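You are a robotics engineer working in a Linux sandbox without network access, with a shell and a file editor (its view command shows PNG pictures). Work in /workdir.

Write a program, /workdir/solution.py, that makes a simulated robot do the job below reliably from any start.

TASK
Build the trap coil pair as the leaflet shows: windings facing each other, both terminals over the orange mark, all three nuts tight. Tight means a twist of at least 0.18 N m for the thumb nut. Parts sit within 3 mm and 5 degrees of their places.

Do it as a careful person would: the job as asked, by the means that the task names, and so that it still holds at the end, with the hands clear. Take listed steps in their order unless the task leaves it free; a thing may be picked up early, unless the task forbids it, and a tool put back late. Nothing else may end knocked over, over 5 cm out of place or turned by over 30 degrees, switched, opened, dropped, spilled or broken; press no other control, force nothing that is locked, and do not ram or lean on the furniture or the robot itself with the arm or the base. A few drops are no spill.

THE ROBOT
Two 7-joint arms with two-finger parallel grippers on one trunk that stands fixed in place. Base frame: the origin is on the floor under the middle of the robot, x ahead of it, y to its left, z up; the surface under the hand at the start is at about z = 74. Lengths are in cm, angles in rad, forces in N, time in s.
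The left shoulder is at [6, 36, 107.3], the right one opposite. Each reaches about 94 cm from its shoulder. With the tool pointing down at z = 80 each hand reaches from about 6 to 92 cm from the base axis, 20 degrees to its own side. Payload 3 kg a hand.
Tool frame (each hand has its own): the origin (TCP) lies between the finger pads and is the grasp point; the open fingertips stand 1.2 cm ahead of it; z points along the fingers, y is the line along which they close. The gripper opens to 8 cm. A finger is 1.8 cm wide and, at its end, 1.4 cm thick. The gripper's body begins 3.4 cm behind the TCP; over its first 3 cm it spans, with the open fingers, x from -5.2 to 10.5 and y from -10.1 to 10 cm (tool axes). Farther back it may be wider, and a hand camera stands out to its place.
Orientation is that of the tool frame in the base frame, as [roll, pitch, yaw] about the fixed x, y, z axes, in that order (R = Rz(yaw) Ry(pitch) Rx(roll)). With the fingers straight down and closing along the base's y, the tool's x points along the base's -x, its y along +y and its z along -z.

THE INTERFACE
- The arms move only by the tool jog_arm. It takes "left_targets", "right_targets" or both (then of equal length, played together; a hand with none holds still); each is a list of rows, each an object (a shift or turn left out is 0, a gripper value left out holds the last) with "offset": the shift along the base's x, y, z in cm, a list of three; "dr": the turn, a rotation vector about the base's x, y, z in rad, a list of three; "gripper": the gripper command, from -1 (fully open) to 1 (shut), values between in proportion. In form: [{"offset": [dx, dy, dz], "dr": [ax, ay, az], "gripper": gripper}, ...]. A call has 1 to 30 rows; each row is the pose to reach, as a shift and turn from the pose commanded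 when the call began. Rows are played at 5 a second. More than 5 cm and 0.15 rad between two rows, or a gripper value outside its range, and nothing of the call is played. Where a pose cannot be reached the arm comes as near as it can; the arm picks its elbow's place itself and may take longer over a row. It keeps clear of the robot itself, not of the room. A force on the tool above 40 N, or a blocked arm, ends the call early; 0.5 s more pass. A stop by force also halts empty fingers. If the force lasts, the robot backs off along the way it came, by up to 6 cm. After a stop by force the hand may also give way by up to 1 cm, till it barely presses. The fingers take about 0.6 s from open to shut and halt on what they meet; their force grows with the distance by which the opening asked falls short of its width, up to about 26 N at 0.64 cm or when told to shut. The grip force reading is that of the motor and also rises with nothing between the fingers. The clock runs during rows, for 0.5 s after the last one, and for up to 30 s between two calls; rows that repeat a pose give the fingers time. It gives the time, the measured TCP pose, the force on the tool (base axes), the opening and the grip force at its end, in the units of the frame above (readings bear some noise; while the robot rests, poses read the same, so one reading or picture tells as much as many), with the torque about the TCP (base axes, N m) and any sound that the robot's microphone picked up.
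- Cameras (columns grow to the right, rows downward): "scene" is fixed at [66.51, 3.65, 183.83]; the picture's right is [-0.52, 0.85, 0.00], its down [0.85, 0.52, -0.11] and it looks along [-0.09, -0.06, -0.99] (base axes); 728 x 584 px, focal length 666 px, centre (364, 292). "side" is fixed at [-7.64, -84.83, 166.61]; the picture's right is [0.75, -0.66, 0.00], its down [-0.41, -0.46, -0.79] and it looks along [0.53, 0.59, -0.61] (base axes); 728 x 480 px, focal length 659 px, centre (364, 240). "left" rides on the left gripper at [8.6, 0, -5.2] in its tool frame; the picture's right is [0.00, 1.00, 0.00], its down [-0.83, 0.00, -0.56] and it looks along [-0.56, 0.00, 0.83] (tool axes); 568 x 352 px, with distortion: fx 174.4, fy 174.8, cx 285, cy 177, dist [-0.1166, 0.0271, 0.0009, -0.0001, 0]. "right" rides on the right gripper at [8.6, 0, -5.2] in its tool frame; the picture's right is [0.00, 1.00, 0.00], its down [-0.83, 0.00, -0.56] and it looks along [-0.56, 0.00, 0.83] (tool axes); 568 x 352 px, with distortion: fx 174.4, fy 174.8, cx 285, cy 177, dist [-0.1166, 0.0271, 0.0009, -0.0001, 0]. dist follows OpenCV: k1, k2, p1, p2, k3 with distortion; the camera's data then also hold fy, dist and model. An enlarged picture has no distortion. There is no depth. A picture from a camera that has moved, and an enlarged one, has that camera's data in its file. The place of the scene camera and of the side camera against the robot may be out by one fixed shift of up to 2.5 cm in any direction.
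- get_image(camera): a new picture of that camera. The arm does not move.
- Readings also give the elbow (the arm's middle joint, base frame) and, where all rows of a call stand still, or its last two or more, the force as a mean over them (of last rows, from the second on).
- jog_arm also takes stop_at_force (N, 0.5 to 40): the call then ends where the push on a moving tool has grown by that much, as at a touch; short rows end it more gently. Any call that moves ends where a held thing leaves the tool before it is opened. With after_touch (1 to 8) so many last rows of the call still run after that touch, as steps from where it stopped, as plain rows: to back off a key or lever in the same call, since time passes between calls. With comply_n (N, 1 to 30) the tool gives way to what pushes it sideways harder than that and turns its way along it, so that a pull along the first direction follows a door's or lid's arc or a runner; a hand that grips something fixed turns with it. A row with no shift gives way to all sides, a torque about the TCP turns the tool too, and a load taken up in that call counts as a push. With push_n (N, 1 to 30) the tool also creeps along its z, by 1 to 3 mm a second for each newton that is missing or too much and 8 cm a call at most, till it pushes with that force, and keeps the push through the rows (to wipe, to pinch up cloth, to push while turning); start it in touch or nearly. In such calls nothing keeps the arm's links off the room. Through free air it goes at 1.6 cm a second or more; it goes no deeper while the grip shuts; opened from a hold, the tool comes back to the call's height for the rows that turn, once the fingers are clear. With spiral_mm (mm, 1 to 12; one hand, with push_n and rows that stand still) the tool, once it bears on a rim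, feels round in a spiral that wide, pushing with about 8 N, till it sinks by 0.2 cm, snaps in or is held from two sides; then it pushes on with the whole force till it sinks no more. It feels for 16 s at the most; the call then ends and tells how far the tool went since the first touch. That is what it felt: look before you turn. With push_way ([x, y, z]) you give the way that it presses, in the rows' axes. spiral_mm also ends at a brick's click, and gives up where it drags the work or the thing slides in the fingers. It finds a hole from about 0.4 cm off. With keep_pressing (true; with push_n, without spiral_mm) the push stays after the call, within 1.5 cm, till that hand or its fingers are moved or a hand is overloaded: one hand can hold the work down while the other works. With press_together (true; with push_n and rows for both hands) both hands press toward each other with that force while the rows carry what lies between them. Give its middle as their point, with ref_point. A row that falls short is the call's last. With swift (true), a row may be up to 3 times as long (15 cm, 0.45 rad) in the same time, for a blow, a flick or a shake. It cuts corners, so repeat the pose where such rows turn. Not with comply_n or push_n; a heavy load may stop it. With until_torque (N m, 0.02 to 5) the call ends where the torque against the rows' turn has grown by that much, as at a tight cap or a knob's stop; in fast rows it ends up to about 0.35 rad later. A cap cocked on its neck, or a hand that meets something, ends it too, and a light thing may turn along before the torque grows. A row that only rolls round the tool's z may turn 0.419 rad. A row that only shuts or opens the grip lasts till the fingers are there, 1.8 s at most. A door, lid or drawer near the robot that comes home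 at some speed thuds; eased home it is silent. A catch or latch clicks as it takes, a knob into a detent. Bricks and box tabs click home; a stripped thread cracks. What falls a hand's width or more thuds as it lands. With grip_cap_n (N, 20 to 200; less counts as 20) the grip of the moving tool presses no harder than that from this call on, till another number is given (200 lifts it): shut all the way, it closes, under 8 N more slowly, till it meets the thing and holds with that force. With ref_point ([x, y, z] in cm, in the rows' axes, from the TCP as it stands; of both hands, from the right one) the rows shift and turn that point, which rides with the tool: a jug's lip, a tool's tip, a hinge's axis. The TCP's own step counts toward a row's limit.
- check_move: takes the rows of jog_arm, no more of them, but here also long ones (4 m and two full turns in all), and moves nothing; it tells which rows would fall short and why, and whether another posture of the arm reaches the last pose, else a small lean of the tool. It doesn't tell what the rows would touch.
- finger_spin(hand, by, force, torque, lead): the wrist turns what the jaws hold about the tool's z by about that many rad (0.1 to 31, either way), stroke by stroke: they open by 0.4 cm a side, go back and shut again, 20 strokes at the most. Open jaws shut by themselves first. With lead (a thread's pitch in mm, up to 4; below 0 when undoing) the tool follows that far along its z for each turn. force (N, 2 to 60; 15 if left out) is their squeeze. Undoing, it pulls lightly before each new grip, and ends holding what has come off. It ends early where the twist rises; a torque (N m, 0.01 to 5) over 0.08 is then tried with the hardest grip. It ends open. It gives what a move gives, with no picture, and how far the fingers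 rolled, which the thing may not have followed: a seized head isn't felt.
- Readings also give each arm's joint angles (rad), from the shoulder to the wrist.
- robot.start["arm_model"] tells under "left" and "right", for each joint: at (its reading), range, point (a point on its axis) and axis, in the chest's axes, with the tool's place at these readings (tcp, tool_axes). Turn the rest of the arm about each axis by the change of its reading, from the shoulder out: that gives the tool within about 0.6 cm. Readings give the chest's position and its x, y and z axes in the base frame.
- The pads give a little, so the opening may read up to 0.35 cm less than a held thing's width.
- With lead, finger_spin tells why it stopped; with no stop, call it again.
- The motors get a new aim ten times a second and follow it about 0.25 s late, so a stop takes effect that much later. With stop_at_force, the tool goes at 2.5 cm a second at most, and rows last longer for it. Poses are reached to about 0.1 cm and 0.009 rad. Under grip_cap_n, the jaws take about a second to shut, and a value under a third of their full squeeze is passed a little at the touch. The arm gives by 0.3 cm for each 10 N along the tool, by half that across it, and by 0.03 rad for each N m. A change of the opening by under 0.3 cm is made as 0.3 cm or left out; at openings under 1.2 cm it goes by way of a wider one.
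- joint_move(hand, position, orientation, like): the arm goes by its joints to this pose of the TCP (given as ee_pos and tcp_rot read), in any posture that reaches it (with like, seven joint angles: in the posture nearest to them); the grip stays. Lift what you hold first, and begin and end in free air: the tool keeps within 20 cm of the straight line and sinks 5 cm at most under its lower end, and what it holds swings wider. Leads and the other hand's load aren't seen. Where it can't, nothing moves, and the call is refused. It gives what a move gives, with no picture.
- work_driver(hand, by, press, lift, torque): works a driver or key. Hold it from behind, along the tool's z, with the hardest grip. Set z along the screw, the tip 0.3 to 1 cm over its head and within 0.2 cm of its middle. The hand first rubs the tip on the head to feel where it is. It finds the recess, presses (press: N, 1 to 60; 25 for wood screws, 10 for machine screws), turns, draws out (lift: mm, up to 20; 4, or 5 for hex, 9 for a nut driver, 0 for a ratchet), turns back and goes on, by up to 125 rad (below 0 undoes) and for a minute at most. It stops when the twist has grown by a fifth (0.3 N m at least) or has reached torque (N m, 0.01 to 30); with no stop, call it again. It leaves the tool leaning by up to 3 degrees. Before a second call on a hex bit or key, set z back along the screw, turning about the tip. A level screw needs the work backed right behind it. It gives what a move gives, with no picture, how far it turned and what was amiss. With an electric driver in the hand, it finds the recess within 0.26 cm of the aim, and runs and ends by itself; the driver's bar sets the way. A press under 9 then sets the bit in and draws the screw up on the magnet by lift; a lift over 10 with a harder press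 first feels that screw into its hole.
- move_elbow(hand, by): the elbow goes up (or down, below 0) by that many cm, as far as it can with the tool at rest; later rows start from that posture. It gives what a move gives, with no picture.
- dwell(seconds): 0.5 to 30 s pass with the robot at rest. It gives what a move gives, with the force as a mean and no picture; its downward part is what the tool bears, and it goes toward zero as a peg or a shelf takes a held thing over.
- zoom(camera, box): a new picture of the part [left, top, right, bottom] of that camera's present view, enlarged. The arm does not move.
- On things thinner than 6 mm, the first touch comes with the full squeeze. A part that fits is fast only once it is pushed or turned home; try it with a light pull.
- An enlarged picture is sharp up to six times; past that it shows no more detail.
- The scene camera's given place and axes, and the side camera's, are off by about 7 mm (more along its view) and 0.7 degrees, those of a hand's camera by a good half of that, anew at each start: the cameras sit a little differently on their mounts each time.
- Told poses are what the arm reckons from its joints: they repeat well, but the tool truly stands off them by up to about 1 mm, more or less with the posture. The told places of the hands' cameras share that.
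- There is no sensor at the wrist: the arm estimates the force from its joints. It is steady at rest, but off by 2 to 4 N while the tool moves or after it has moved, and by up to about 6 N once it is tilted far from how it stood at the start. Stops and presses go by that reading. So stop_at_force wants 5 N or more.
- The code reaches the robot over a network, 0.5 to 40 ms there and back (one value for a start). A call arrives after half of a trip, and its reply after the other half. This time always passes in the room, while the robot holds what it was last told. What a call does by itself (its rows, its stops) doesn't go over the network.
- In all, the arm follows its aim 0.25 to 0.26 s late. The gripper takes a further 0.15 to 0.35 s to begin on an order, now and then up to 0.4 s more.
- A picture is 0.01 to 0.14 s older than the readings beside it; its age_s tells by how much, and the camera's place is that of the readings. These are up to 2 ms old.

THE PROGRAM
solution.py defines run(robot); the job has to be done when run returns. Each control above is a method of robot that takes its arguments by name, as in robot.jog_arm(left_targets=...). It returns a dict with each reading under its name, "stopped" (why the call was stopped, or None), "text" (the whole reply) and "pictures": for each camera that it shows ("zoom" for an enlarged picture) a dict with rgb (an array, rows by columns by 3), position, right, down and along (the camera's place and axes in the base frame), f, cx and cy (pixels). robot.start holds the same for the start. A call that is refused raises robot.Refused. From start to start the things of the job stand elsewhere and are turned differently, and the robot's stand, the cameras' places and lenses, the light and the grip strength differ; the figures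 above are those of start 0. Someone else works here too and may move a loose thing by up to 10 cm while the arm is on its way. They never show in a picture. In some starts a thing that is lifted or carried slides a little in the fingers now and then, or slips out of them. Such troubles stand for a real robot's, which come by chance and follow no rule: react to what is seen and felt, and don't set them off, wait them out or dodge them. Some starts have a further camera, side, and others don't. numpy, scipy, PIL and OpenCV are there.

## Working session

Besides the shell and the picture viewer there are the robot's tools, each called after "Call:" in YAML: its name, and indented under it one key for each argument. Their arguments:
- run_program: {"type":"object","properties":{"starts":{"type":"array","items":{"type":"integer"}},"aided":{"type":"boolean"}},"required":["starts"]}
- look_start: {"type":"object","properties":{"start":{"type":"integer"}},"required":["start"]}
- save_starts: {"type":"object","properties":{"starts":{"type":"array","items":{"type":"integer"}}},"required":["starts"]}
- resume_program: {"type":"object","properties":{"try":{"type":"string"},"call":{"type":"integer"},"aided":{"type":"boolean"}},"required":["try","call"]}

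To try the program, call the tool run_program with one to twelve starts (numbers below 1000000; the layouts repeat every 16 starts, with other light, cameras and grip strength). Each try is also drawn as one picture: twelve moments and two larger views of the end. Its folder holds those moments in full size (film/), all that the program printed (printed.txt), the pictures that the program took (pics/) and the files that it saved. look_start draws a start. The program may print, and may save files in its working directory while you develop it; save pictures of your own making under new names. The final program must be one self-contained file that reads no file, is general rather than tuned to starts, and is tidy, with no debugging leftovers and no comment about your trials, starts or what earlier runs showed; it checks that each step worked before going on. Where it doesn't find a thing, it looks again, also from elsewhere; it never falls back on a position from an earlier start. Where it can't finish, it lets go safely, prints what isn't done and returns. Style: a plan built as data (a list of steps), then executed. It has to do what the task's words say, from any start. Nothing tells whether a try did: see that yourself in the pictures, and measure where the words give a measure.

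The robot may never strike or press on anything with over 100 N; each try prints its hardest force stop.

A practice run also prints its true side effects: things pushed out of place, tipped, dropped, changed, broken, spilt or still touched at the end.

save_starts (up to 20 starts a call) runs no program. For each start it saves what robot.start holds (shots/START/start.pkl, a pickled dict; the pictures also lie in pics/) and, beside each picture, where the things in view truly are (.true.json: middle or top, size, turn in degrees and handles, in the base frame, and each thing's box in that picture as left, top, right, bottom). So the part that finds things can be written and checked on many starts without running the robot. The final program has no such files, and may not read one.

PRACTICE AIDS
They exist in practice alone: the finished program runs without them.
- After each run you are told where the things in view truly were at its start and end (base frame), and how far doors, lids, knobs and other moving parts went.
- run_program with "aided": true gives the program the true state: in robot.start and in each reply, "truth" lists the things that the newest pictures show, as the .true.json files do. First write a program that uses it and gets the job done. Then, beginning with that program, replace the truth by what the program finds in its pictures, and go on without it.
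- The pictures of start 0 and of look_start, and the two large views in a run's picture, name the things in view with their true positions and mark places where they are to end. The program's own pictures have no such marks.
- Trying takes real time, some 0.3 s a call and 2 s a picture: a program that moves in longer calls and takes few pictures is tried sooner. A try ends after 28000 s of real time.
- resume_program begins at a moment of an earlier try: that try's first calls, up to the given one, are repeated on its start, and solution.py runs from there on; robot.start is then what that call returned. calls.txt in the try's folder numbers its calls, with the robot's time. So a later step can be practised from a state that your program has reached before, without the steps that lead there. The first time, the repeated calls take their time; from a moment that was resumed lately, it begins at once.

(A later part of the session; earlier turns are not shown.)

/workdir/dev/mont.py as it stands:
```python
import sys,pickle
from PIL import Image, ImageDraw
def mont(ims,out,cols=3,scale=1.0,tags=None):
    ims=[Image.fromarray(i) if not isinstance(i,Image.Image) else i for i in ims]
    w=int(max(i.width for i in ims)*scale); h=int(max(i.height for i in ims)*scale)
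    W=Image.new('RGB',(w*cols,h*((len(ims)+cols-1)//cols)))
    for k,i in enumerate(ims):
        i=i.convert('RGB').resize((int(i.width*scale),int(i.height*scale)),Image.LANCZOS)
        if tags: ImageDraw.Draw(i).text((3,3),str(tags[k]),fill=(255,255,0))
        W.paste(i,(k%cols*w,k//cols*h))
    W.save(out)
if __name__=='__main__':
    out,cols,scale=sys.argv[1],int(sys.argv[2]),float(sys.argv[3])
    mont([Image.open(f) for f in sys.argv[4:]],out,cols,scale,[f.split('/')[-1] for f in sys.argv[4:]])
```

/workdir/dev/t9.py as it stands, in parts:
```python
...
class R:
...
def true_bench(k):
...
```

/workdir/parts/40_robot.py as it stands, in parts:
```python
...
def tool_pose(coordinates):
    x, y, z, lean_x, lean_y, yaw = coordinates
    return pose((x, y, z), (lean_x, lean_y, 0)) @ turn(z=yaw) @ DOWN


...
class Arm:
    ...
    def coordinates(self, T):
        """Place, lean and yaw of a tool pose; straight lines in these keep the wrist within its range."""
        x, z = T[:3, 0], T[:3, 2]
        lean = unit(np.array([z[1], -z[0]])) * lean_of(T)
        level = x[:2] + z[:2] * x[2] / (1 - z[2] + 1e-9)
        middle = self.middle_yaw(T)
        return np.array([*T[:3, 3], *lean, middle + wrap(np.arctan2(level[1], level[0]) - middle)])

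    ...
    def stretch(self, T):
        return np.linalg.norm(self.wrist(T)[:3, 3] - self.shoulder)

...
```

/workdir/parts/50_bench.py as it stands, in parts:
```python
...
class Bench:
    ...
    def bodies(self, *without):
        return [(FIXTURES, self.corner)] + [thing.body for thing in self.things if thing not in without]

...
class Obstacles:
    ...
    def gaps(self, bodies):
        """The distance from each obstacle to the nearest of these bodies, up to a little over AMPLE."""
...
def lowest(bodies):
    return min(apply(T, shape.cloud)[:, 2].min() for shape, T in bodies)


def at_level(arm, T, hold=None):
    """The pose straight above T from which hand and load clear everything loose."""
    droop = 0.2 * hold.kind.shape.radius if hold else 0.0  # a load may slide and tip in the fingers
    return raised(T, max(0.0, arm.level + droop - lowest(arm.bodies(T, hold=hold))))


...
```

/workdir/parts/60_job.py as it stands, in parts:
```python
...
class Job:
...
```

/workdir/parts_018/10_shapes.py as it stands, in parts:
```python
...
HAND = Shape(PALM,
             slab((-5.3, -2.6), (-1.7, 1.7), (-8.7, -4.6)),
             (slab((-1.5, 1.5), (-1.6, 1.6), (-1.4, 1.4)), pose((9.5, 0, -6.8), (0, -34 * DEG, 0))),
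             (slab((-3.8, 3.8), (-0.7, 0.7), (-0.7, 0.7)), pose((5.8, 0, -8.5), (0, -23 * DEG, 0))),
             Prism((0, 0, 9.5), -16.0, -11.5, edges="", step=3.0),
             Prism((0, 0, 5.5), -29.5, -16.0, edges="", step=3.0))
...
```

View /workdir/start0/pics/000_scene.png

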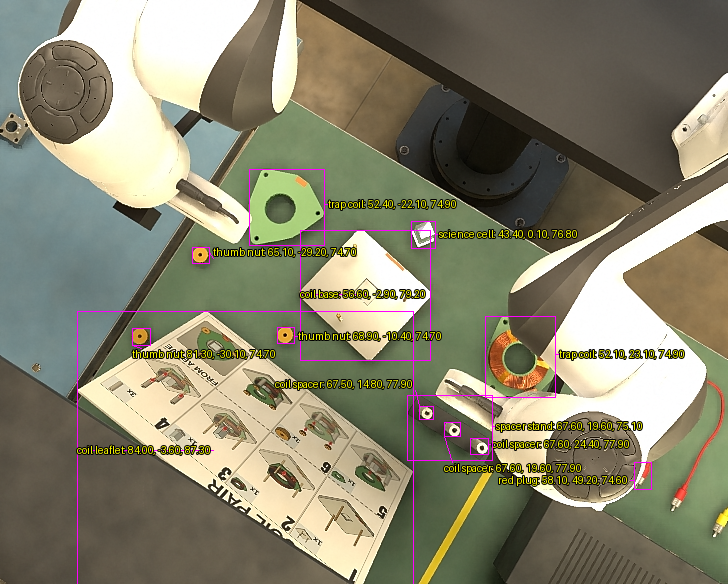

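```bash
cd /workdir && cat dev/dv.py dev/t9.py dev/t20.py dev/t21.py; ls runs/020_start2 | head -30
```

```text
import sys,glob,pickle,time,json,os; sys.path.insert(0,'/workdir/dev')
for _f in sorted(glob.glob('/workdir/parts/*.py')): exec(compile(open(_f).read(),_f,'exec'),globals())
from mont import mont
np.set_printoptions(precision=3,suppress=True,linewidth=200)
def overlay(view,items,others=(),mag=1,crop=None):
    im=cv2.resize(view.rgb,None,fx=mag,fy=mag,interpolation=cv2.INTER_CUBIC) if mag!=1 else view.rgb.copy()
    allp=[]
    for shape,T in items:
        if T is None: continue
        p,w=view.contour(shape,T,others,4)
        if not len(p): continue
        W=apply(T,p); slack=max(1,.04*view.pixels_per_cm(apply(T,shape.middle)))
        n,o,s=view.edge_offsets(W,w@T[:3,:3].T,slack+.5); uv=view.project(W); allp.append(uv)
        for q,ok in zip((uv+.5)*mag-.5,(s>0)&(abs(o)<slack)):
            cv2.circle(im,tuple(np.round(q*16).astype(int).tolist()),12,(0,255,255) if ok else (255,0,0),-1,cv2.LINE_AA,4)
    if crop and allp:
        uv=np.vstack(allp)*mag; c=(uv.min(0)+uv.max(0))/2
        im=cv2.getRectSubPix(im,crop,tuple(c.tolist()))
    return im
def desc(T): return None if T is None else (T[:3,3].round(2).tolist(),Rotation.from_matrix(T[:3,:3]).as_euler('xyz',degrees=True).round(1).tolist())
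def fdesc(f): return f'{desc(f.pose)} e{f.edges:.2f} c{f.colour:.2f} n{f.seen}'

def load(f):
    d=pickle.load(open(f,'rb')); 
    hand=[(fingers_at(round(10*d['opening'])),d['tool']),(PALM,d['tool'])] if d['tool'] is not None else []
    v=View(d['pic'],d.get('told',camera_pose(d['pic'])),d['mount'],d['mat'],hand)
    K={k.name:k for k in KINDS}
    asm=Shape(BASE,*((K[n].shape,S) for n,S in d['seated']))
    def sh(n): return FIXTURES if n=='fixtures' else asm if n=='assembly' else K[n.replace('_',' ')].shape
    d['shape']=sh(d['name']); d['oth']=[(sh(n),P) for n,P in d['others']]
    return v,d
from dv import *
class R:
    Refused=Exception
    def __init__(s,k): s.start=pickle.load(open(f'/workdir/shots/{k}/start.pkl','rb'))
    def check_move(s,**k): return {'text':'every row is in reach'}
def true_bench(k):
    th={}
    for f in glob.glob(f'/workdir/shots/{k}/pics/*.true.json'):
        for t in json.load(open(f))['things']:
            if 'centre' in t: th[t['name'],tuple(t['centre'])]=t
    b=Bench(); 
    for t in th.values():
        n=t['name']; c=t['centre']; Y=turn(z=t.get('yaw',0)*DEG); P=shift(c[0],c[1],TABLE)
        if n=='coil base': b.things.append(Thing(BASE_KIND,P@Y@shift(0,-.5),BASE))
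        if n=='trap coil':
            if t['tilt']>90: b.things.append(Thing(UPPER_COIL,P@Y@turn(z=np.pi)@shift(0,-.5),TURNED_COIL))
            else: b.things.append(Thing(LOWER_COIL,P@Y@shift(0,-.5),COIL))
        if n=='science cell': b.things.append(Thing(CELL_KIND,P@Y,CELL))
        if n=='coil spacer': b.things.append(Thing(SPACER_KIND,raised(P,.8),SPACER))
        if n=='spacer stand': b.things.append(Thing(STAND_KIND,P@Y,STAND))
        if n=='thumb nut': b.things.append(Thing(NUT_KIND,P,NUT))
        if n=='coil leaflet': b.things.append(Thing(LEAFLET_KIND,P@Y@turn(z=np.pi/2)@shift(-9.6),LEAFLET))
        if n=='green plug' and (b.corner is None or c[1]-73.2<b.corner[1,3]): b.corner=shift(c[0]-23.1,c[1]-73.2,TABLE)
    return b
if __name__=='__main__':
  for k in map(int,sys.argv[1:]):
    b=true_bench(k)
    if b.corner is None or not b.of(BASE_KIND): print(k,'incomplete'); continue
    job=Job(R(k)); job.bench=b
    for a in job.arms: a.tool=a.home
    out=[]; t=time.time()
    for st in PLAN[3:12]:
        name,kind,seat=st.arguments; parts=b.of(kind)
        if parts:
            for part in sorted(parts, key=lambda part: -np.hypot(*part.pose[:2, 3])):
                m=best_move(b,job.arms,part,seat_target(b.without(part),kind,seat))
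                if m.arm: break
            out.append(f'{m.arm.side[0]}{m.cost:.1f}/{lean_of(m.grasp)/DEG:.0f}' if m.arm else 'NONE')
            if m.arm: b.things.remove(m.part)
        else: out.append('?')
        b.seat(name,kind,seat)
    site=Site(b,b.base); g=[]
    for s in STUDS:
        point=apply(b.base.pose,(*s,STACK_TOP+1.4))
        g.append(min(max(a.strain(T)+site.cost(a,T,4.0) for T in [tool_pose((*point,0,0,a.middle_yaw(pose(point)@DOWN)+(90-r)*DEG)) for r in range(0,181,20)]) for a in job.arms))
    print(k,out,np.round(g,1),len(b.of(LEAFLET_KIND)),f'{time.time()-t:.1f}s')
from dv import *
def truth(d,T):
    sh=d['shape']; m=apply(T,sh.middle); c=[t for t in d['truth'] or [] if 'centre' in t]
    if not c: return None
    t=min(c,key=lambda t:np.linalg.norm(t['centre']-m))
    return t if np.linalg.norm(t['centre']-m)<2 else None
def err(d,T,t):
    m=apply(T,d['shape'].middle); y=np.degrees(np.arctan2(T[1,0],T[0,0])); 
    dy=(y-t['yaw']+90)%180-90 if 'coil' in d['name'] else 0
    return np.array([*(m-t['centre']),dy,np.degrees(between(T[:3,2],UP))-min(t['tilt'],180-t['tilt'])])
def new(v,d):
    sh,T,tool=d['shape'],d['T'],d['tool']; coil='coil' in d['name']
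    frame=pose(tool[:3,3],(0,0,np.arctan2(-tool[0,1],tool[1,1])))
    a=v.fit(sh,T,(0,0,1.0,.2*coil,.15,0),frame=frame,loose=(.05,.05,0,.02,0,.02*coil))
    a=max(a,v.judge(sh,T),key=lambda f:f.edges)
    if coil: b=v.fit(sh,a.pose,(0.3,0.3,0.3,0.04,0.04,0.2),loose=(.3,.3,.3,.05,.05,.2))
    else: b=v.fit(sh,a.pose,(0.6,0,0.6,0,.12,0),frame=frame,loose=(0,.05,0,.02,0,0))
    return a,b
if __name__=='__main__':
  rows={}
  for f in sorted(glob.glob('/workdir/runs/0%s*/dbg_*.pkl'%sys.argv[1])):
    if not ('fit_in_hand' in f or '_g_' in f or 'check_grip' in f): continue
    d=pickle.load(open(f,'rb'))
    if 'frame' not in d['kw'] or d['span'][2]<.9: continue
    v,d=load(f); t=truth(d,d['T'])
    if t is None or 20<t['tilt']<160: continue
    a,b=new(v,d); ea,eb=err(d,a.pose,t),err(d,b.pose,t); rows.setdefault(d['name'],[]).append([*ea,*eb,a.edges,b.edges])
    if b.edges>a.edges+.06: print(f[14:],ea.round(2),eb.round(2),round(a.edges,2),round(b.edges,2))
  for k,r in rows.items():
    r=np.array(r); print(k,len(r),'rms',np.sqrt((r[:,:5]**2).mean(0)).round(2),np.sqrt((r[:,5:10]**2).mean(0)).round(2),'max',abs(r[:,:5]).max(0).round(2),abs(r[:,5:10]).max(0).round(2),r[:,10:].mean(0).round(2))
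from t9 import *
def cases(k,n,rng):
    b0=true_bench(k); job=Job(R(k))
    for a in job.arms: a.tool=a.home
    for kind in (CELL_KIND,SPACER_KIND,NUT_KIND):
        for _ in range(n):
            b=Bench(b0.corner,[Thing(t.kind,t.pose,t.shape) for t in b0.things])
            steps=[st for st in PLAN[3:12]]; idx=rng.choice([i for i,st in enumerate(steps) if st.arguments[1] is kind])
            for st in steps[:idx]:
                name,kd,seat=st.arguments
                if b.of(kd): b.things.remove(max(b.of(kd),key=lambda p:np.hypot(*p.pose[:2,3])))
                b.seat(name,kd,seat)
            if not b.of(kind): continue
            part=max(b.of(kind),key=lambda p:np.hypot(*p.pose[:2,3])); b.things.remove(part)
            obs=Obstacles(b.bodies())
            for _ in range(50):
                T=shift(*(part.pose[:2,3]+rng.normal(0,4,2)),TABLE)@turn(z=rng.uniform(0,7))@kind.rests[1 if kind is not NUT_KIND else rng.choice([0,0,2])].pose
                if obs.gaps([(kind.shape,T)]).min()>0 and T[1,3]>b.corner[1,3]+2 and T[0,3]>b.corner[0,3]+2: break
            part=Thing(kind,T,kind.shape); b.things.append(part)
            yield job,b,part,steps[idx].arguments[2]
def feasible(job,b,part,extra=1.5):
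    site=pick_site(b,part)
    for T,hold in sorted(grasps(part),key=lambda g:lean_of(g[0])):
        for arm in job.arms:
            if lean_of(T)<32*DEG and np.isfinite(arm.strain(T)) and np.isfinite(site.cost(arm,T,hold.width+extra,hold)): return True
    return False
if __name__=='__main__':
    res={}
    for k in map(int,sys.argv[1:]):
        for job,b,part,seat in cases(k,8,np.random.default_rng(k)):
            r=[feasible(job,b,part)]
            r.append(r[0] or feasible(job,b,part,.8))
            bb=Bench(b.corner,[t for t in b.things if t is part or not t.kind.pinches or t.kind is SPACER_KIND]); r.append(r[0] or feasible(job,bb,part))
            old=b.touching; b.touching=lambda p:[t for t in b.things if t is not p and t.kind is not LEAFLET_KIND]; r.append(r[1] or feasible(job,b,part,.8)); b.touching=old
            def obl():
                for a in (20,-20,35,-35):
                    m=pose(apply(part.pose,part.shape.middle)); p2=Thing(part.kind,m@turn(z=a*DEG)@inv(m)@part.pose,part.shape); site=pick_site(b,part)
                    for T,hold in grasps(p2):
                        if lean_of(T)<32*DEG and hold.width<4 and np.hypot(*(T[:2,3]-m[:2,3]))<.6:
                            for arm in job.arms:
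                                if np.isfinite(arm.strain(T)) and np.isfinite(site.cost(arm,T,hold.width/np.cos(a*DEG)+1.8*abs(np.tan(a*DEG))+.8,hold)): return True
                return False
            r.append(r[3] or obl())
            res.setdefault(part.kind.name,[]).append(r)
            if not r[0]: print(k,part.kind.name,apply(part.pose,part.shape.middle).round(1),r,sorted((round(float(Obstacles([t.body]).gaps([part.body])[0]),1),t.kind.name) for t in b.things if t is not part)[:2],flush=True)
    for n,r in res.items(): print(n,len(r),np.mean(r,0))
calls.txt
dbg_001_g_upper_coil.jpg
dbg_001_g_upper_coil.pkl
dbg_002_g_lower_coil.jpg
dbg_002_g_lower_coil.pkl
dbg_003_g_lower_coil.jpg
dbg_003_g_lower_coil.pkl
dbg_004_g_lower_coil.jpg
dbg_004_g_lower_coil.pkl
dbg_005_g_lower_coil.jpg
dbg_005_g_lower_coil.pkl
dbg_006_g_lower_coil.jpg
dbg_006_g_lower_coil.pkl
dbg_007_g_lower_coil.jpg
dbg_007_g_lower_coil.pkl
dbg_008_g_lower_coil.jpg
dbg_008_g_lower_coil.pkl
dbg_009_g_upper_coil.jpg
dbg_009_g_upper_coil.pkl
dbg_010_g_lower_coil.jpg
dbg_010_g_lower_coil.pkl
dbg_011_g_lower_coil.jpg
dbg_011_g_lower_coil.pkl
dbg_012_g_lower_coil.jpg
dbg_012_g_lower_coil.pkl
dbg_013_g_lower_coil.jpg
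dbg_013_g_lower_coil.pkl
dbg_014_g_lower_coil.jpg
dbg_014_g_lower_coil.pkl
dbg_015_g_lower_coil.jpg
```

```bash
cd /workdir && grep -h "grip change" runs/01[78]_*/log.txt runs/020_*/log.txt | awk '{k=$4; if($5=="coil"){k=$4" "$5; ok=$6} else ok=$5; c[k" "ok]++} END{for(i in c) print i, c[i]}' | sort; grep -H "grip change.*coil False" runs/01[78]_*/log.txt runs/020_*/log.txt | cut -c1-220; grep -H "TROUBLE" runs/020_*/log.txt | grep -v "dropped on purpose" | cut -c6-190 | awk -F"[][]" '{k=$1 $3; if(k!=last) print; last=k}'
```

```text
cell False 9
cell True 30
lower coil False 8
lower coil True 36
nut True 66
spacer True 96
upper coil True 28
runs/020_start1/log.txt:[162]   grip change lower coil False [0. 0. 0.] [-0.  0. -0.] held [72.16 -8.52 83.23] true trap coil [71.6, -8.6, 83.6] y-90.0 t31
runs/020_start1/log.txt:[163]   grip change lower coil False [0. 0. 0.] [-0.  0. -0.] held [72.23 -8.56 82.99] true trap coil [71.7, -8.6, 83.4] y-90.0 t34
runs/020_start1/log.txt:[165]   grip change lower coil False [0. 0. 0.] [-0.  0. -0.] held [72.47 -8.48 82.83] true trap coil [71.9, -8.5, 83.2] y-90.0 t35
runs/020_start1/log.txt:[167]   grip change lower coil False [0. 0. 0.] [-0.  0. -0.] held [72.57 -8.4  82.67] true trap coil [72.0, -8.4, 83.1] y-90.0 t36
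runs/020_start1/log.txt:[169]   grip change lower coil False [0. 0. 0.] [-0.  0. -0.] held [72.72 -8.4  82.38] true trap coil [72.0, -8.4, 82.8] y-89.0 t41
runs/020_start1/log.txt:[171]   grip change lower coil False [0. 0. 0.] [-0.  0. -0.] held [72.9  -8.29 81.94] true trap coil [72.0, -8.4, 82.3] y-90.0 t50
runs/020_start1/log.txt:[172]   grip change lower coil False [0. 0. 0.] [-0.  0. -0.] held [73.05 -8.2  80.79] true trap coil [71.8, -8.5, 81.1] y-91.0 t52
runs/020_start1/log.txt:[174]   grip change lower coil False [0. 0. 0.] [-0.  0. -0.] held [73.31 -8.19 80.58] true trap coil [72.1, -8.5, 80.7] y-93.0 t46
020_start0/log.txt:[161] TROUBLE Trouble('neither hand can take the cell') rearrange < g < next_move < mount < act
020_start1/log.txt:[90] TROUBLE Trouble('the lower coil slipped out of the left hand') read < _rd2 < jog < glide < _gl2
020_start1/log.txt:[229] TROUBLE Trouble('the lower coil cannot be put in its place as it is held') aim < insert < g < _ins2 < mount
020_start1/log.txt:[936] TROUBLE Trouble('neither hand can take the upper coil') rearrange < g < next_move < mount < act
020_start10/log.txt:[171] TROUBLE Trouble('the cell is not where it was') measure < approach < pick < g < mount
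020_start10/log.txt:[272] TROUBLE Trouble('neither hand can take the cell') rearrange < g < next_move < mount < act
020_start11/log.txt:[139] TROUBLE Trouble('the cell is not where it was') measure < approach < pick < g < mount
020_start11/log.txt:[322] TROUBLE Trouble('neither hand can take the spacer') rearrange < g < next_move < mount < act
020_start2/log.txt:[16] TROUBLE Trouble('the lower coil is not where it was') calibrate < act
020_start2/log.txt:[265] TROUBLE Trouble('there is no room to take the spacer') approach < pick < g < rearrange < g
020_start2/log.txt:[633] TROUBLE Trouble('there is no free way for the left hand') route < travel < approach < pick < g
020_start3/log.txt:[294] TROUBLE Trouble('neither hand can take the spacer') rearrange < g < next_move < mount < act
020_start4/log.txt:[551] TROUBLE Trouble('neither hand can take the nut') rearrange < g < next_move < mount < act
020_start5/log.txt:[168] TROUBLE Trouble('neither hand can take the cell') rearrange < g < next_move < mount < act
020_start6/log.txt:[357] TROUBLE Trouble('neither hand can take the upper coil') rearrange < g < next_move < mount < act
020_start7/log.txt:[141] TROUBLE Trouble('the cell is not where it was') measure < approach < pick < g < mount
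020_start7/log.txt:[544] TROUBLE Trouble('the nut lies otherwise than it seemed') measure < approach < pick < g < mount
020_start7/log.txt:[584] TROUBLE Trouble('neither hand can take the nut') rearrange < g < next_move < mount < act
020_start8/log.txt:[558] TROUBLE Trouble('the spacer is not where it was') measure < approach < pick < g < mount
020_start8/log.txt:[855] TROUBLE Trouble('the nut lies otherwise than it seemed') measure < approach < pick < g < mount
020_start9/log.txt:[81] TROUBLE Trouble('the lower coil is not where it was') measure < approach < pick < g < mount
020_start9/log.txt:[886] TROUBLE Trouble('the nut is not where it was') measure < approach < pick < g < rearrange
```

```bash
cd /workdir && sed -n '/^\[83[0-9]\]/,/^\[88[0-9]\]/p' runs/020_start8/log.txt | grep -v veto | cut -c1-200 | head -40; echo; grep -B8 -m1 "no free way" runs/020_start2/log.txt | cut -c1-220
```

```text
[836]    r 17 {'stop_at_force': 10} [72.86, 0.26, 86.33] [3.141, 0.185, -2.4] F [-0.2, -0.4, -0.8] Tz -0.04 op 2.52 22.0    
[837]    r 9 {'stop_at_force': 7} [72.91, 0.26, 84.82] [-3.142, 0.186, -2.398] F [-0.6, -0.5, -0.1] Tz -0.07 op 2.52 22.1 stopped in row 7 (right hand): the force on the tool changed by as much as    
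[837] release 
[839]    r 2  [72.8, 0.26, 84.82] [-3.142, 0.186, -2.398] F [-0.1, 0.3, -0.5] Tz -0.08 op 3.64 0.0    
[843]  fit 248_g_assembly [66.73  0.61 74.  ] [  0.    0.  -92.4] d[-0.02  0.04  0.  ] r[ 0.  0. -0.] e0.75 c0.85 s0.96 m0.68 0.8s
[843]  fit 249_g_nut [72.94  0.33 83.37] [  0.   -0.  -92.4] d[ 0.01 -0.01 -0.23] r[-0.  0. -0.] e0.89 c0.98 s0.89 m0.88 0.1s
[843]   height nut 0.07 [55.9, -14.4, 76.1]y90.0t0 [72.9, 0.3, 84.0]y99.0t0 [55.4, -14.7, 74.7]y156.0t0
[843] == put on nut 2
[849]  fit 250_g_leaflet [88.67  4.65 74.  ] [ 0.   0.  -7.9] d[-0.  0.  0.] r[ 0.  0. -0.] e0.87 c0.88 s0.63 m0.81 0.1s
[849]  fit 251_g_assembly [66.75  0.59 74.  ] [  0.    0.  -92.5] d[ 0.02 -0.02  0.  ] r[ 0.   0.  -0.1] e0.76 c0.86 s1.00 m0.69 0.8s
[849]  fit 252_g_spacer_stand [78.97 10.87 74.  ] [ 0.   0.  95.1] d[ 0. -0.  0.] r[0. 0. 0.] e0.96 c0.99 s1.00 m0.96 0.1s
[849]  fit 253_g_nut [ 56.14 -14.66  74.  ] [0. 0. 0.] d[ 0.01 -0.    0.  ] r[0. 0. 0.] e0.75 c1.00 s1.00 m0.75 0.0s
[849]  fit 254_g_nut [78.39 25.77 93.07] [-22.2  69.   66.2] d[-0.31 -0.01  0.  ] r[-0.  -0.  -0.1] e0.73 c0.78 s1.00 m0.63 0.1s
[849] best_move 0.0s cost inf checks 625
[849] best_move 0.4s cost 0.3 checks 627
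[849] pick right nut [ 56.14 -14.66  74.  ] [0. 0. 0.] tool [ 56.14 -14.66  75.38   0.     0.     4.45]
[851]    r 2  [40.0, -52.03, 104.0] [-3.138, -0.003, 3.138] F [-0.1, 0.0, -0.7] Tz -0.08 op 4.03 0.0    
[855]  fit 255_g_nut [ 55.4  -14.67  74.  ] [0. 0. 0.] d[-0.73 -0.01  0.  ] r[0. 0. 0.] e0.46 c1.00 s1.00 m0.46 0.1s
[855]  fit 256_g_nut [ 57.62 -14.41  75.27] [177.6  90.    0. ] d[2.17 0.25 0.  ] r[  -0.     0.  -177.6] e0.20 c0.71 s1.00 m0.16 0.1s
[855]  fit 257_g_nut [ 55.41 -14.56  75.4 ] [180.   0. 180.] d[-0.74  0.1   0.  ] r[0. 0. 0.] e0.39 c1.00 s1.00 m0.39 0.1s
[855]  fit 258_g-askew_nut [ 55.98 -13.72  74.55] [18.3 -1.7 -3.1] mid [ 55.95 -13.94  75.22] tilt 18 true thumb nut [55.9, -14.4, 76.1] y90.0 t0 e0.85 c0.98 s1.00 m0.84 0.6s
[855]  fit 259_g-askew_nut [ 55.97 -13.71  74.55] [  2.9  18.2 -87.8] mid [ 55.94 -13.94  75.21] tilt 18 true thumb nut [55.9, -14.4, 76.1] y90.0 t0 e0.85 c0.99 s1.00 m0.84 0.5s
[855]  fit 260_g-askew_nut [ 55.85 -14.26  76.24] [163.3   5.7 171.8] mid [ 55.94 -14.06  75.57] tilt 162 true thumb nut [55.9, -14.4, 76.1] y90.0 t0 e0.53 c1.00 s1.00 m0.53 0.8s
[855] TROUBLE Trouble('the nut lies otherwise than it seemed') measure < approach < pick < g < mount
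[855] == making safe
[855] == put on nut 2
[860]  fit 261_g_leaflet [88.67  4.64 74.  ] [ 0.   0.  -7.9] d[ 0. -0.  0.] r[0. 0. 0.] e0.88 c0.88 s0.63 m0.82 0.1s
[860]  fit 262_g_assembly [66.75  0.59 74.  ] [  0.    0.  -92.4] d[ 0. -0.  0.] r[0.  0.  0.1] e0.76 c0.86 s1.00 m0.70 0.8s
[860]  fit 263_g_spacer_stand [78.96 10.88 74.  ] [ 0.   0.  95.2] d[-0.    0.01  0.  ] r[0. 0. 0.] e0.96 c0.98 s1.00 m0.96 0.1s
[860]  fit 264_g_nut [ 56.08 -14.29  74.55] [18.3 -1.9 -1.2] d[ 0.11 -0.58  0.  ] r[ 0.   0.  -0.1] e0.59 c1.00 s1.00 m0.59 0.1s
[860]  fit 265_g_nut [78.54 25.77 93.07] [-22.2  69.   66.2] d[0.16 0.   0.  ] r[ 0. -0.  0.] e0.73 c0.79 s1.00 m0.64 0.1s
[860] best_move 0.0s cost inf checks 627
[860] best_move 0.3s cost 0.7 checks 632
[860] pick right nut [ 56.08 -14.29  74.55] [18.3 -1.9 -1.2] tool [ 56.02 -14.72  76.     0.14  -0.04   4.69]
[863]    r 2  [40.09, -52.07, 104.03] [3.14, 0.0, -3.137] F [-0.3, -1.0, 0.2] Tz -0.07 op 4.03 0.1    
[866]  fit 266_g_nut [ 55.94 -13.65  74.55] [18.3 -1.9 -6.3] d[-0.14  0.64  0.  ] r[ 0.  -0.  -5.1] e0.71 c0.97 s1.00 m0.70 0.1s
[866]  fit 267_g_nut [ 58.07 -14.87  75.56] [-173.5   90.     0. ] d[ 2.71 -0.36  0.  ] r[ -0.    0.  173.5] e0.28 c0.35 s1.00 m0.17 0.1s
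[866]  fit 268_g_nut [ 55.4  -14.63  75.69] [180.   0. 180.] d[-0.66 -0.11  0.  ] r[0. 0. 0.] e0.33 c1.00 s1.00 m0.33 0.1s
[866]  fit 269_g-askew_nut [ 55.85 -13.45  74.21] [22.   0.3 -1.3] mid [ 55.86 -13.71  74.86] tilt 22 true thumb nut [55.4, -14.7, 74.7] y156.0 t0 e0.74 c0.98 s1.00 m0.73 0.5s
[866]  fit 270_g-askew_nut [ 55.84 -13.49  74.38] [  1.8  22.9 -84.2] mid [ 55.85 -13.78  75.02] tilt 23 true thumb nut [55.4, -14.7, 74.7] y156.0 t0 e0.74 c0.97 s1.00 m0.73 0.5s

[606]  fit 224_g_spacer [77.08 -1.68 74.79] [-62.  90.   0.] d[ 0.03 -0.1   0.  ] r[ 0. -0.  2.] e0.96 c1.00 s1.00 m0.96 0.2s
[606] best_move 0.1s cost inf checks 597
[606] best_move 0.3s cost inf checks 597
[606] rearrange 
[606] best_move 0.7s cost inf checks 623
[606] best_move 10.3s cost 9.5 checks 678
[606] pick left spacer [41.58 14.81 74.79] [-45.3  90.    0. ] tool [41.92 15.16 75.63  0.57 -0.56  0.79]
[633]    l 2  [39.97, 52.03, 104.06] [3.141, -0.004, -3.14] F [1.1, 0.0, 0.5] Tz 0.33 op 3.05 0.0    
[633] TROUBLE Trouble('there is no free way for the left hand') route < travel < approach < pick < g
```

```bash
cd /workdir && grep -h -A1 "^\[[0-9]*\] SLIP [a-z]* *[a-z]* *tool" runs/01[3-9]_*/log.txt runs/020*/log.txt | grep -v "^--" | cut -c1-200 | grep "SLIP" | head -60
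```

```text
[500] SLIP nut tool [ 62.03 -15.32  87.59   0.33  -0.11   4.41] since grip 6.8 from [ 81.26 -29.91  75.65] ['glide', '_gl2', 'move', 'travel', 'insert']
[502] SLIP now [62.2, -4.1, 84.0]y33.0t0 [65.1, -17.8, 74.7]y-75.0t0 [54.1, 3.0, 84.0]y151.0t0
[460] SLIP nut tool [76.62 -2.37 85.25  0.12 -0.12  3.93] since grip 3.7 from [76.63 -2.39 75.59] ['glide', '_gl2', 'move', 'travel', 'insert']
[462] SLIP now [53.0, -5.4, 84.0]y133.0t0 [76.7, -2.3, 74.7]y0.0t0 [70.6, -6.5, 74.7]y165.0t0
[492] SLIP nut tool [71.4  -5.39 87.56  0.12 -0.13  3.92] since grip 5.4 from [76.7  -2.19 75.58] ['glide', '_gl2', 'move', 'travel', 'insert']
[494] SLIP now [53.0, -5.4, 84.0]y133.0t0 [74.3, -3.6, 74.7]y0.0t0 [70.6, -6.5, 74.7]y165.0t0
[419] SLIP nut tool [ 68.75 -21.23  86.43   0.     0.     4.45] since grip 3.7 from [ 68.75 -21.21  75.43] ['glide', '_gl2', 'move', 'travel', 'insert']
[421] SLIP now [67.0, -15.9, 74.7]y-175.0t0 [66.4, 4.8, 74.7]y-159.0t0 [64.7, -21.6, 74.7]y170.0t180
[338] SLIP spacer tool [64.51 10.62 91.8   0.    0.01  1.84] since grip 5.1 from [67.39 14.81 80.62] ['glide', '_gl2', 'move', 'travel', 'insert']
[340] SLIP now [62.1, -4.0, 79.1]y-122.0t0 [54.1, 3.0, 79.1]y-130.0t0 [66.5, 13.7, 77.9]y-59.0t2
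[149] SLIP cell tool [ 80.45 -24.96  90.94   0.07  -0.17   3.55] since grip 3.6 from [ 80.43 -25.    79.18] ['glide', '_gl2', 'move', 'travel', 'insert']
[151] SLIP now [76.5, -29.7, 75.4]y151.0t94
[153] SLIP cell tool [54.83  8.72 81.68 -0.1  -0.14  2.48] since grip 1.6 from [54.87  8.75 79.18] ['glide', '_gl2', 'move', 'pick', 'g']
[155] SLIP now [54.7, 8.9, 76.8]y-38.0t0
[558] SLIP nut tool [68.56 -4.95 87.54  0.13  0.19  5.61] since grip 5.6 from [70.67 -6.54 75.59] ['glide', '_gl2', 'move', 'travel', 'insert']
[560] SLIP now [53.0, -5.4, 84.0]y117.0t0 [62.1, -11.1, 84.0]y54.0t0 [69.6, -5.7, 74.7]y-176.0t0
[604] SLIP nut tool [ 75.96 -21.97  83.55  -0.42   0.     4.71] since grip 12.5 from [69.58 -5.78 75.65] ['glide', '_gl2', 'feel_down', 'put_down', 'g']
[606] SLIP now [53.0, -5.4, 84.0]y117.0t0 [62.1, -11.1, 84.0]y54.0t0 [75.9, -21.9, 74.7]y-75.0t0
[364] SLIP upper coil tool [ 55.13 -20.45  78.08   0.     0.     3.63] since grip 2.4 from [ 55.11 -20.46  75.62] ['glide', '_gl2', 'move', 'pick', 'g']
[366] SLIP now 
[400] SLIP upper coil tool [ 55.24 -20.42  78.06  -0.    -0.     3.64] since grip 2.3 from [ 55.27 -20.42  75.64] ['glide', '_gl2', 'move', 'pick', 'g']
[402] SLIP now [60.3, 2.6, 76.4]y-66.0t0 [54.1, -17.2, 74.9]y89.0t180
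[360] SLIP upper coil tool [ 61.29 -31.2   86.26   0.     0.     3.75] since grip 3.7 from [ 61.31 -31.27  75.59] ['glide', '_gl2', 'move', 'travel', 'insert']
[362] SLIP now [66.2, -10.9, 76.4]y0.0t0 [61.1, -29.6, 74.9]y92.0t180
[370] SLIP upper coil tool [ 54.93 -30.45  87.68   0.     0.     3.82] since grip 4.4 from [ 54.93 -30.47  75.61] ['glide', '_gl2', 'move', 'travel', 'insert']
[372] SLIP now [59.3, -7.8, 76.4]y-33.0t0 [54.1, -28.7, 74.9]y97.0t180
[398] SLIP upper coil tool [ 55.9  -31.61  84.96  -0.     0.     3.8 ] since grip 3.8 from [ 55.87 -31.63  75.59] ['glide', '_gl2', 'move', 'travel', 'insert']
[400] SLIP now [59.3, -7.8, 76.4]y-33.0t0 [54.7, -29.1, 74.9]y96.0t180
[354] SLIP upper coil tool [ 48.97 -16.96  83.53   0.     0.01   4.68] since grip 3.7 from [ 48.99 -16.94  75.5 ] ['glide', '_gl2', 'move', 'exp', '_exp']
[356] SLIP now 
[99] SLIP upper coil tool [ 48.37 -28.21  86.46   0.    -0.     4.87] since grip 4.0 from [ 48.33 -28.13  75.43] ['glide', '_gl2', 'move', 'exp', '_exp']
[101] SLIP now [48.5, 17.4, 74.9]y32.0t0 [53.1, -27.5, 74.9]y99.0t180
[88] SLIP lower coil tool [65.41 20.81 78.34  0.04  0.17  2.93] since grip 1.7 from [65.41 20.83 75.97] ['glide', '_gl2', 'move', 'pick', 'g']
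[90] SLIP now [65.0, 17.1, 74.9]y-102.0t0 [61.7, -28.7, 74.9]y80.0t180
[177] SLIP lower coil tool [72.1  -4.63 79.33 -0.09  0.14  3.34] since grip 54.8 from [65.27 20.75 75.97] ['glide', '_gl2', 'feel_down', 'work_down', 'insert']
[179] SLIP now [72.3, -8.8, 76.4]y-103.0t0 [61.7, -28.7, 74.9]y80.0t180
```

```bash
cd /workdir && sed -n '/^\[866\]/,$p' runs/020_start8/log.txt | grep -v veto | grep -v "leaflet\|assembly\|spacer_stand" | cut -c1-190 | sed -n 6,40p; grep -n "DROP" runs/020_start8/log.txt | cut -c1-200
```

```text
[866]  fit 271_g-askew_nut [ 55.85 -14.39  77.18] [-179.5   -1.7 -179. ] mid [ 55.82 -14.39  76.48] tilt 178 true thumb nut [55.9, -14.4, 76.1] y90.0 t0 e0.52 c1.00 s1.00 m0.52 0.8s
[879]    r 24 {'stop_at_force': 12} [55.85, -13.98, 78.37] [3.14, 0.202, -1.585] F [-0.1, -0.5, 0.4] Tz -0.01 op 4.03 0.1    
[879]  fit 272_g_nut [ 55.4  -14.3   74.21] [22.  -0.   7.3] d[-0.45 -0.85  0.  ] r[ 0.  -0.   7.8] e0.42 c1.00 s1.00 m0.42 0.1s
[879]  fit 273_g-askew_nut [ 55.9  -14.38  75.39] [-1.1  0.2 -2. ] mid [ 55.91 -14.37  76.09] tilt 1 true thumb nut [55.9, -14.4, 76.1] y90.0 t0 e0.85 c1.00 s1.00 m0.85 0.6s
[879] TROUBLE Trouble('the nut lies otherwise than it seemed') measure < approach < pick < g < mount
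[879] == making safe
[885] == put on nut 2
[889]  fit 277_g_nut [ 55.89 -14.47  75.39] [-1.1  0.3 -0.5] d[-0.01 -0.09  0.  ] r[-0.  0. -0.] e0.75 c1.00 s1.00 m0.75 0.1s
[889]  fit 278_g_nut [77.96 25.77 93.07] [-22.2  69.   66.2] d[-0.58 -0.    0.  ] r[-0. -0. -0.] e0.73 c0.79 s1.00 m0.64 0.1s
[889] best_move 0.0s cost inf checks 632
[889] best_move 0.4s cost 0.3 checks 634
[889] pick right nut [ 55.89 -14.47  75.39] [-1.1  0.3 -0.5] tool [ 55.89 -14.44  76.77  -0.02   0.     4.44]
[892]    r 2  [40.04, -51.99, 103.94] [-3.14, 0.002, -3.136] F [-0.1, -0.9, 0.6] Tz -0.16 op 4.03 0.0    
[895]  fit 279_g_nut [ 55.83 -14.44  75.39] [-1.1  0.3 -0.5] d[-0.05  0.03  0.  ] r[-0.  0. -0.] e0.77 c1.00 s1.00 m0.77 0.1s
[895]  fit 280_g_nut [ 57.37 -15.29  76.64] [-169.   90.    0.] d[ 2.17 -0.84  0.  ] r[ -0.  -0. 169.] e0.24 c0.67 s1.00 m0.19 0.1s
[895]  fit 281_g_nut [ 55.9  -14.28  76.77] [180.   0. 180.] d[0.   0.18 0.  ] r[0. 0. 0.] e0.43 c1.00 s1.00 m0.43 0.1s
[895]  fit 282_g-askew_nut [ 56.   -13.73  74.56] [18.4 -2.8 -0.9] mid [ 55.97 -13.95  75.22] tilt 19 true thumb nut [55.9, -14.4, 76.1] y90.0 t0 e0.86 c1.00 s1.00 m0.86 0.7s
[895]  fit 283_g-askew_nut [ 55.99 -13.74  74.59] [ -14.3   11.7 -150.6] mid [ 55.95 -13.96  75.25] tilt 18 true thumb nut [55.9, -14.4, 76.1] y90.0 t0 e0.85 c0.99 s1.00 m0.85 0.5s
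[895]  fit 284_g-askew_nut [ 55.85 -14.28  76.39] [166.4   7.9 179.5] mid [ 55.94 -14.12  75.72] tilt 164 true thumb nut [55.9, -14.4, 76.1] y90.0 t0 e0.54 c0.99 s1.00 m0.53 1.0s
[895] TROUBLE Trouble('the nut lies otherwise than it seemed') measure < approach < pick < g < mount
[895] == making safe
[895] == put on nut 2
[901]  fit 288_g_nut [ 56.09 -14.28  74.56] [18.4 -2.8 -1. ] d[ 0.09 -0.55  0.  ] r[ 0.   0.  -0.1] e0.63 c1.00 s1.00 m0.63 0.1s
[901]  fit 289_g_nut [77.98 25.77 93.07] [-22.2  69.   66.1] d[ 0.02 -0.    0.  ] r[ 0.   0.  -0.1] e0.74 c0.79 s1.00 m0.65 0.1s
[901] best_move 0.0s cost inf checks 634
[901] best_move 0.4s cost 0.8 checks 639
[901] pick right nut [ 56.09 -14.28  74.56] [18.4 -2.8 -1. ] tool [ 56.02 -14.71  76.02   0.15  -0.01   4.44]
[904]    r 2  [40.06, -52.07, 104.03] [-3.142, 0.003, -3.14] F [-0.5, 0.1, 0.2] Tz -0.11 op 4.03 0.0    
[907]  fit 290_g_nut [ 55.97 -13.65  74.56] [18.4 -2.8  3.5] d[-0.11  0.62  0.  ] r[-0.   0.   4.5] e0.71 c0.96 s1.00 m0.70 0.1s
[907]  fit 291_g_nut [ 57.54 -15.09  75.57] [-173.3   90.     0. ] d[ 2.18 -0.59  0.  ] r[ -0.   -0.  173.3] e0.28 c0.66 s1.00 m0.22 0.1s
[907]  fit 292_g_nut [ 55.41 -14.63  75.7 ] [180.   0. 180.] d[-0.65 -0.14  0.  ] r[0. 0. 0.] e0.40 c1.00 s1.00 m0.40 0.1s
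[907]  fit 293_g-askew_nut [ 56.07 -13.59  74.4 ] [20.7 -3.6 -5.4] mid [ 56.01 -13.83  75.05] tilt 21 true thumb nut [55.4, -14.7, 74.7] y156.0 t0 e0.78 c0.98 s1.00 m0.77 0.6s
[907]  fit 294_g-askew_nut [ 56.07 -13.59  74.38] [ -11.2   18.2 -136.6] mid [ 56.   -13.84  75.03] tilt 21 true thumb nut [55.4, -14.7, 74.7] y156.0 t0 e0.74 c1.00 s1.00 m0.74 0.5s
[907]  fit 295_g-askew_nut [ 55.88 -14.19  76.04] [160.9   8.1 177.7] mid [ 55.97 -13.96  75.39] tilt 159 true thumb nut [55.9, -14.4, 76.1] y90.0 t0 e0.49 c0.99 s1.00 m0.48 1.0s
[920]    r 24 {'stop_at_force': 12} [56.01, -14.07, 78.62] [3.13, 0.194, -1.85] F [-1.0, -0.5, 0.7] Tz -0.07 op 4.03 0.0    
153:[250] DROP spacer base [72.1  -0.54] now [72.9, 0.4, 79.1]y-60.0t0 [75.0, -12.9, 74.8]y98.0t90 [79.4, 6.1, 77.9]y-85.0t0
351:[774] DROP nut thing [ 55.91 -14.41] now [55.9, -14.4, 76.1]y90.0t0 [81.7, -8.9, 74.7]y72.0t0 [55.4, -14.7, 74.7]y156.0t0
```

```bash
cd /workdir && cat > dev/t22.py <<'EOF'
from t9 import *
b=true_bench(2); job=Job(R(2))
for a in job.arms: a.tool=a.home
arm=job.arms[0]; arm.opening=3.05
goal=tool_pose((41.92,15.16,75.63,.57,-.56,.79))
obs=Obstacles(b.bodies()+[(HAND,job.arms[1].tool)])
s,e=at_level(arm,arm.tool),at_level(arm,goal)
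print(arm.coordinates(s),arm.coordinates(e))
for T in map(tool_pose,np.linspace(arm.coordinates(s),arm.coordinates(e),12)):
    print(arm.coordinates(T),round(arm.stretch(T),1),obs.gaps(arm.bodies(T)).min().round(2), lowest(arm.bodies(T)).round(1))
EOF
cd dev && python t22.py
```

```text
[ 40.     52.    104.      0.     -0.      3.142] [41.92 15.16 87.49  0.57 -0.56  0.79]
[ 40.     52.    104.      0.     -0.      3.142] 33.7 2.0 102.8
[ 40.175  48.651 102.499   0.052  -0.051   2.928] 30.4 2.0 101.1
[ 40.349  45.302 100.998   0.104  -0.102   2.714] 27.6 2.0 99.4
[40.524 41.953 99.497  0.155 -0.153  2.5  ] 25.3 2.0 97.8
[40.698 38.604 97.996  0.207 -0.204  2.286] 23.7 2.0 96.1
[40.873 35.255 96.495  0.259 -0.255  2.073] 22.7 2.0 94.4
[41.047 31.905 94.994  0.311 -0.305  1.859] 22.6 2.0 92.8
[41.222 28.556 93.493  0.363 -0.356  1.645] 23.2 2.0 91.2
[41.396 25.207 91.992  0.415 -0.407  1.431] 24.6 2.0 89.8
[41.571 21.858 90.491  0.466 -0.458  1.218] 26.6 2.0 88.4
[41.745 18.509 88.99   0.518 -0.509  1.004] 29.1 2.0 87.2
[41.92 15.16 87.49  0.57 -0.56  0.79] 32.0 2.0 86.0
```

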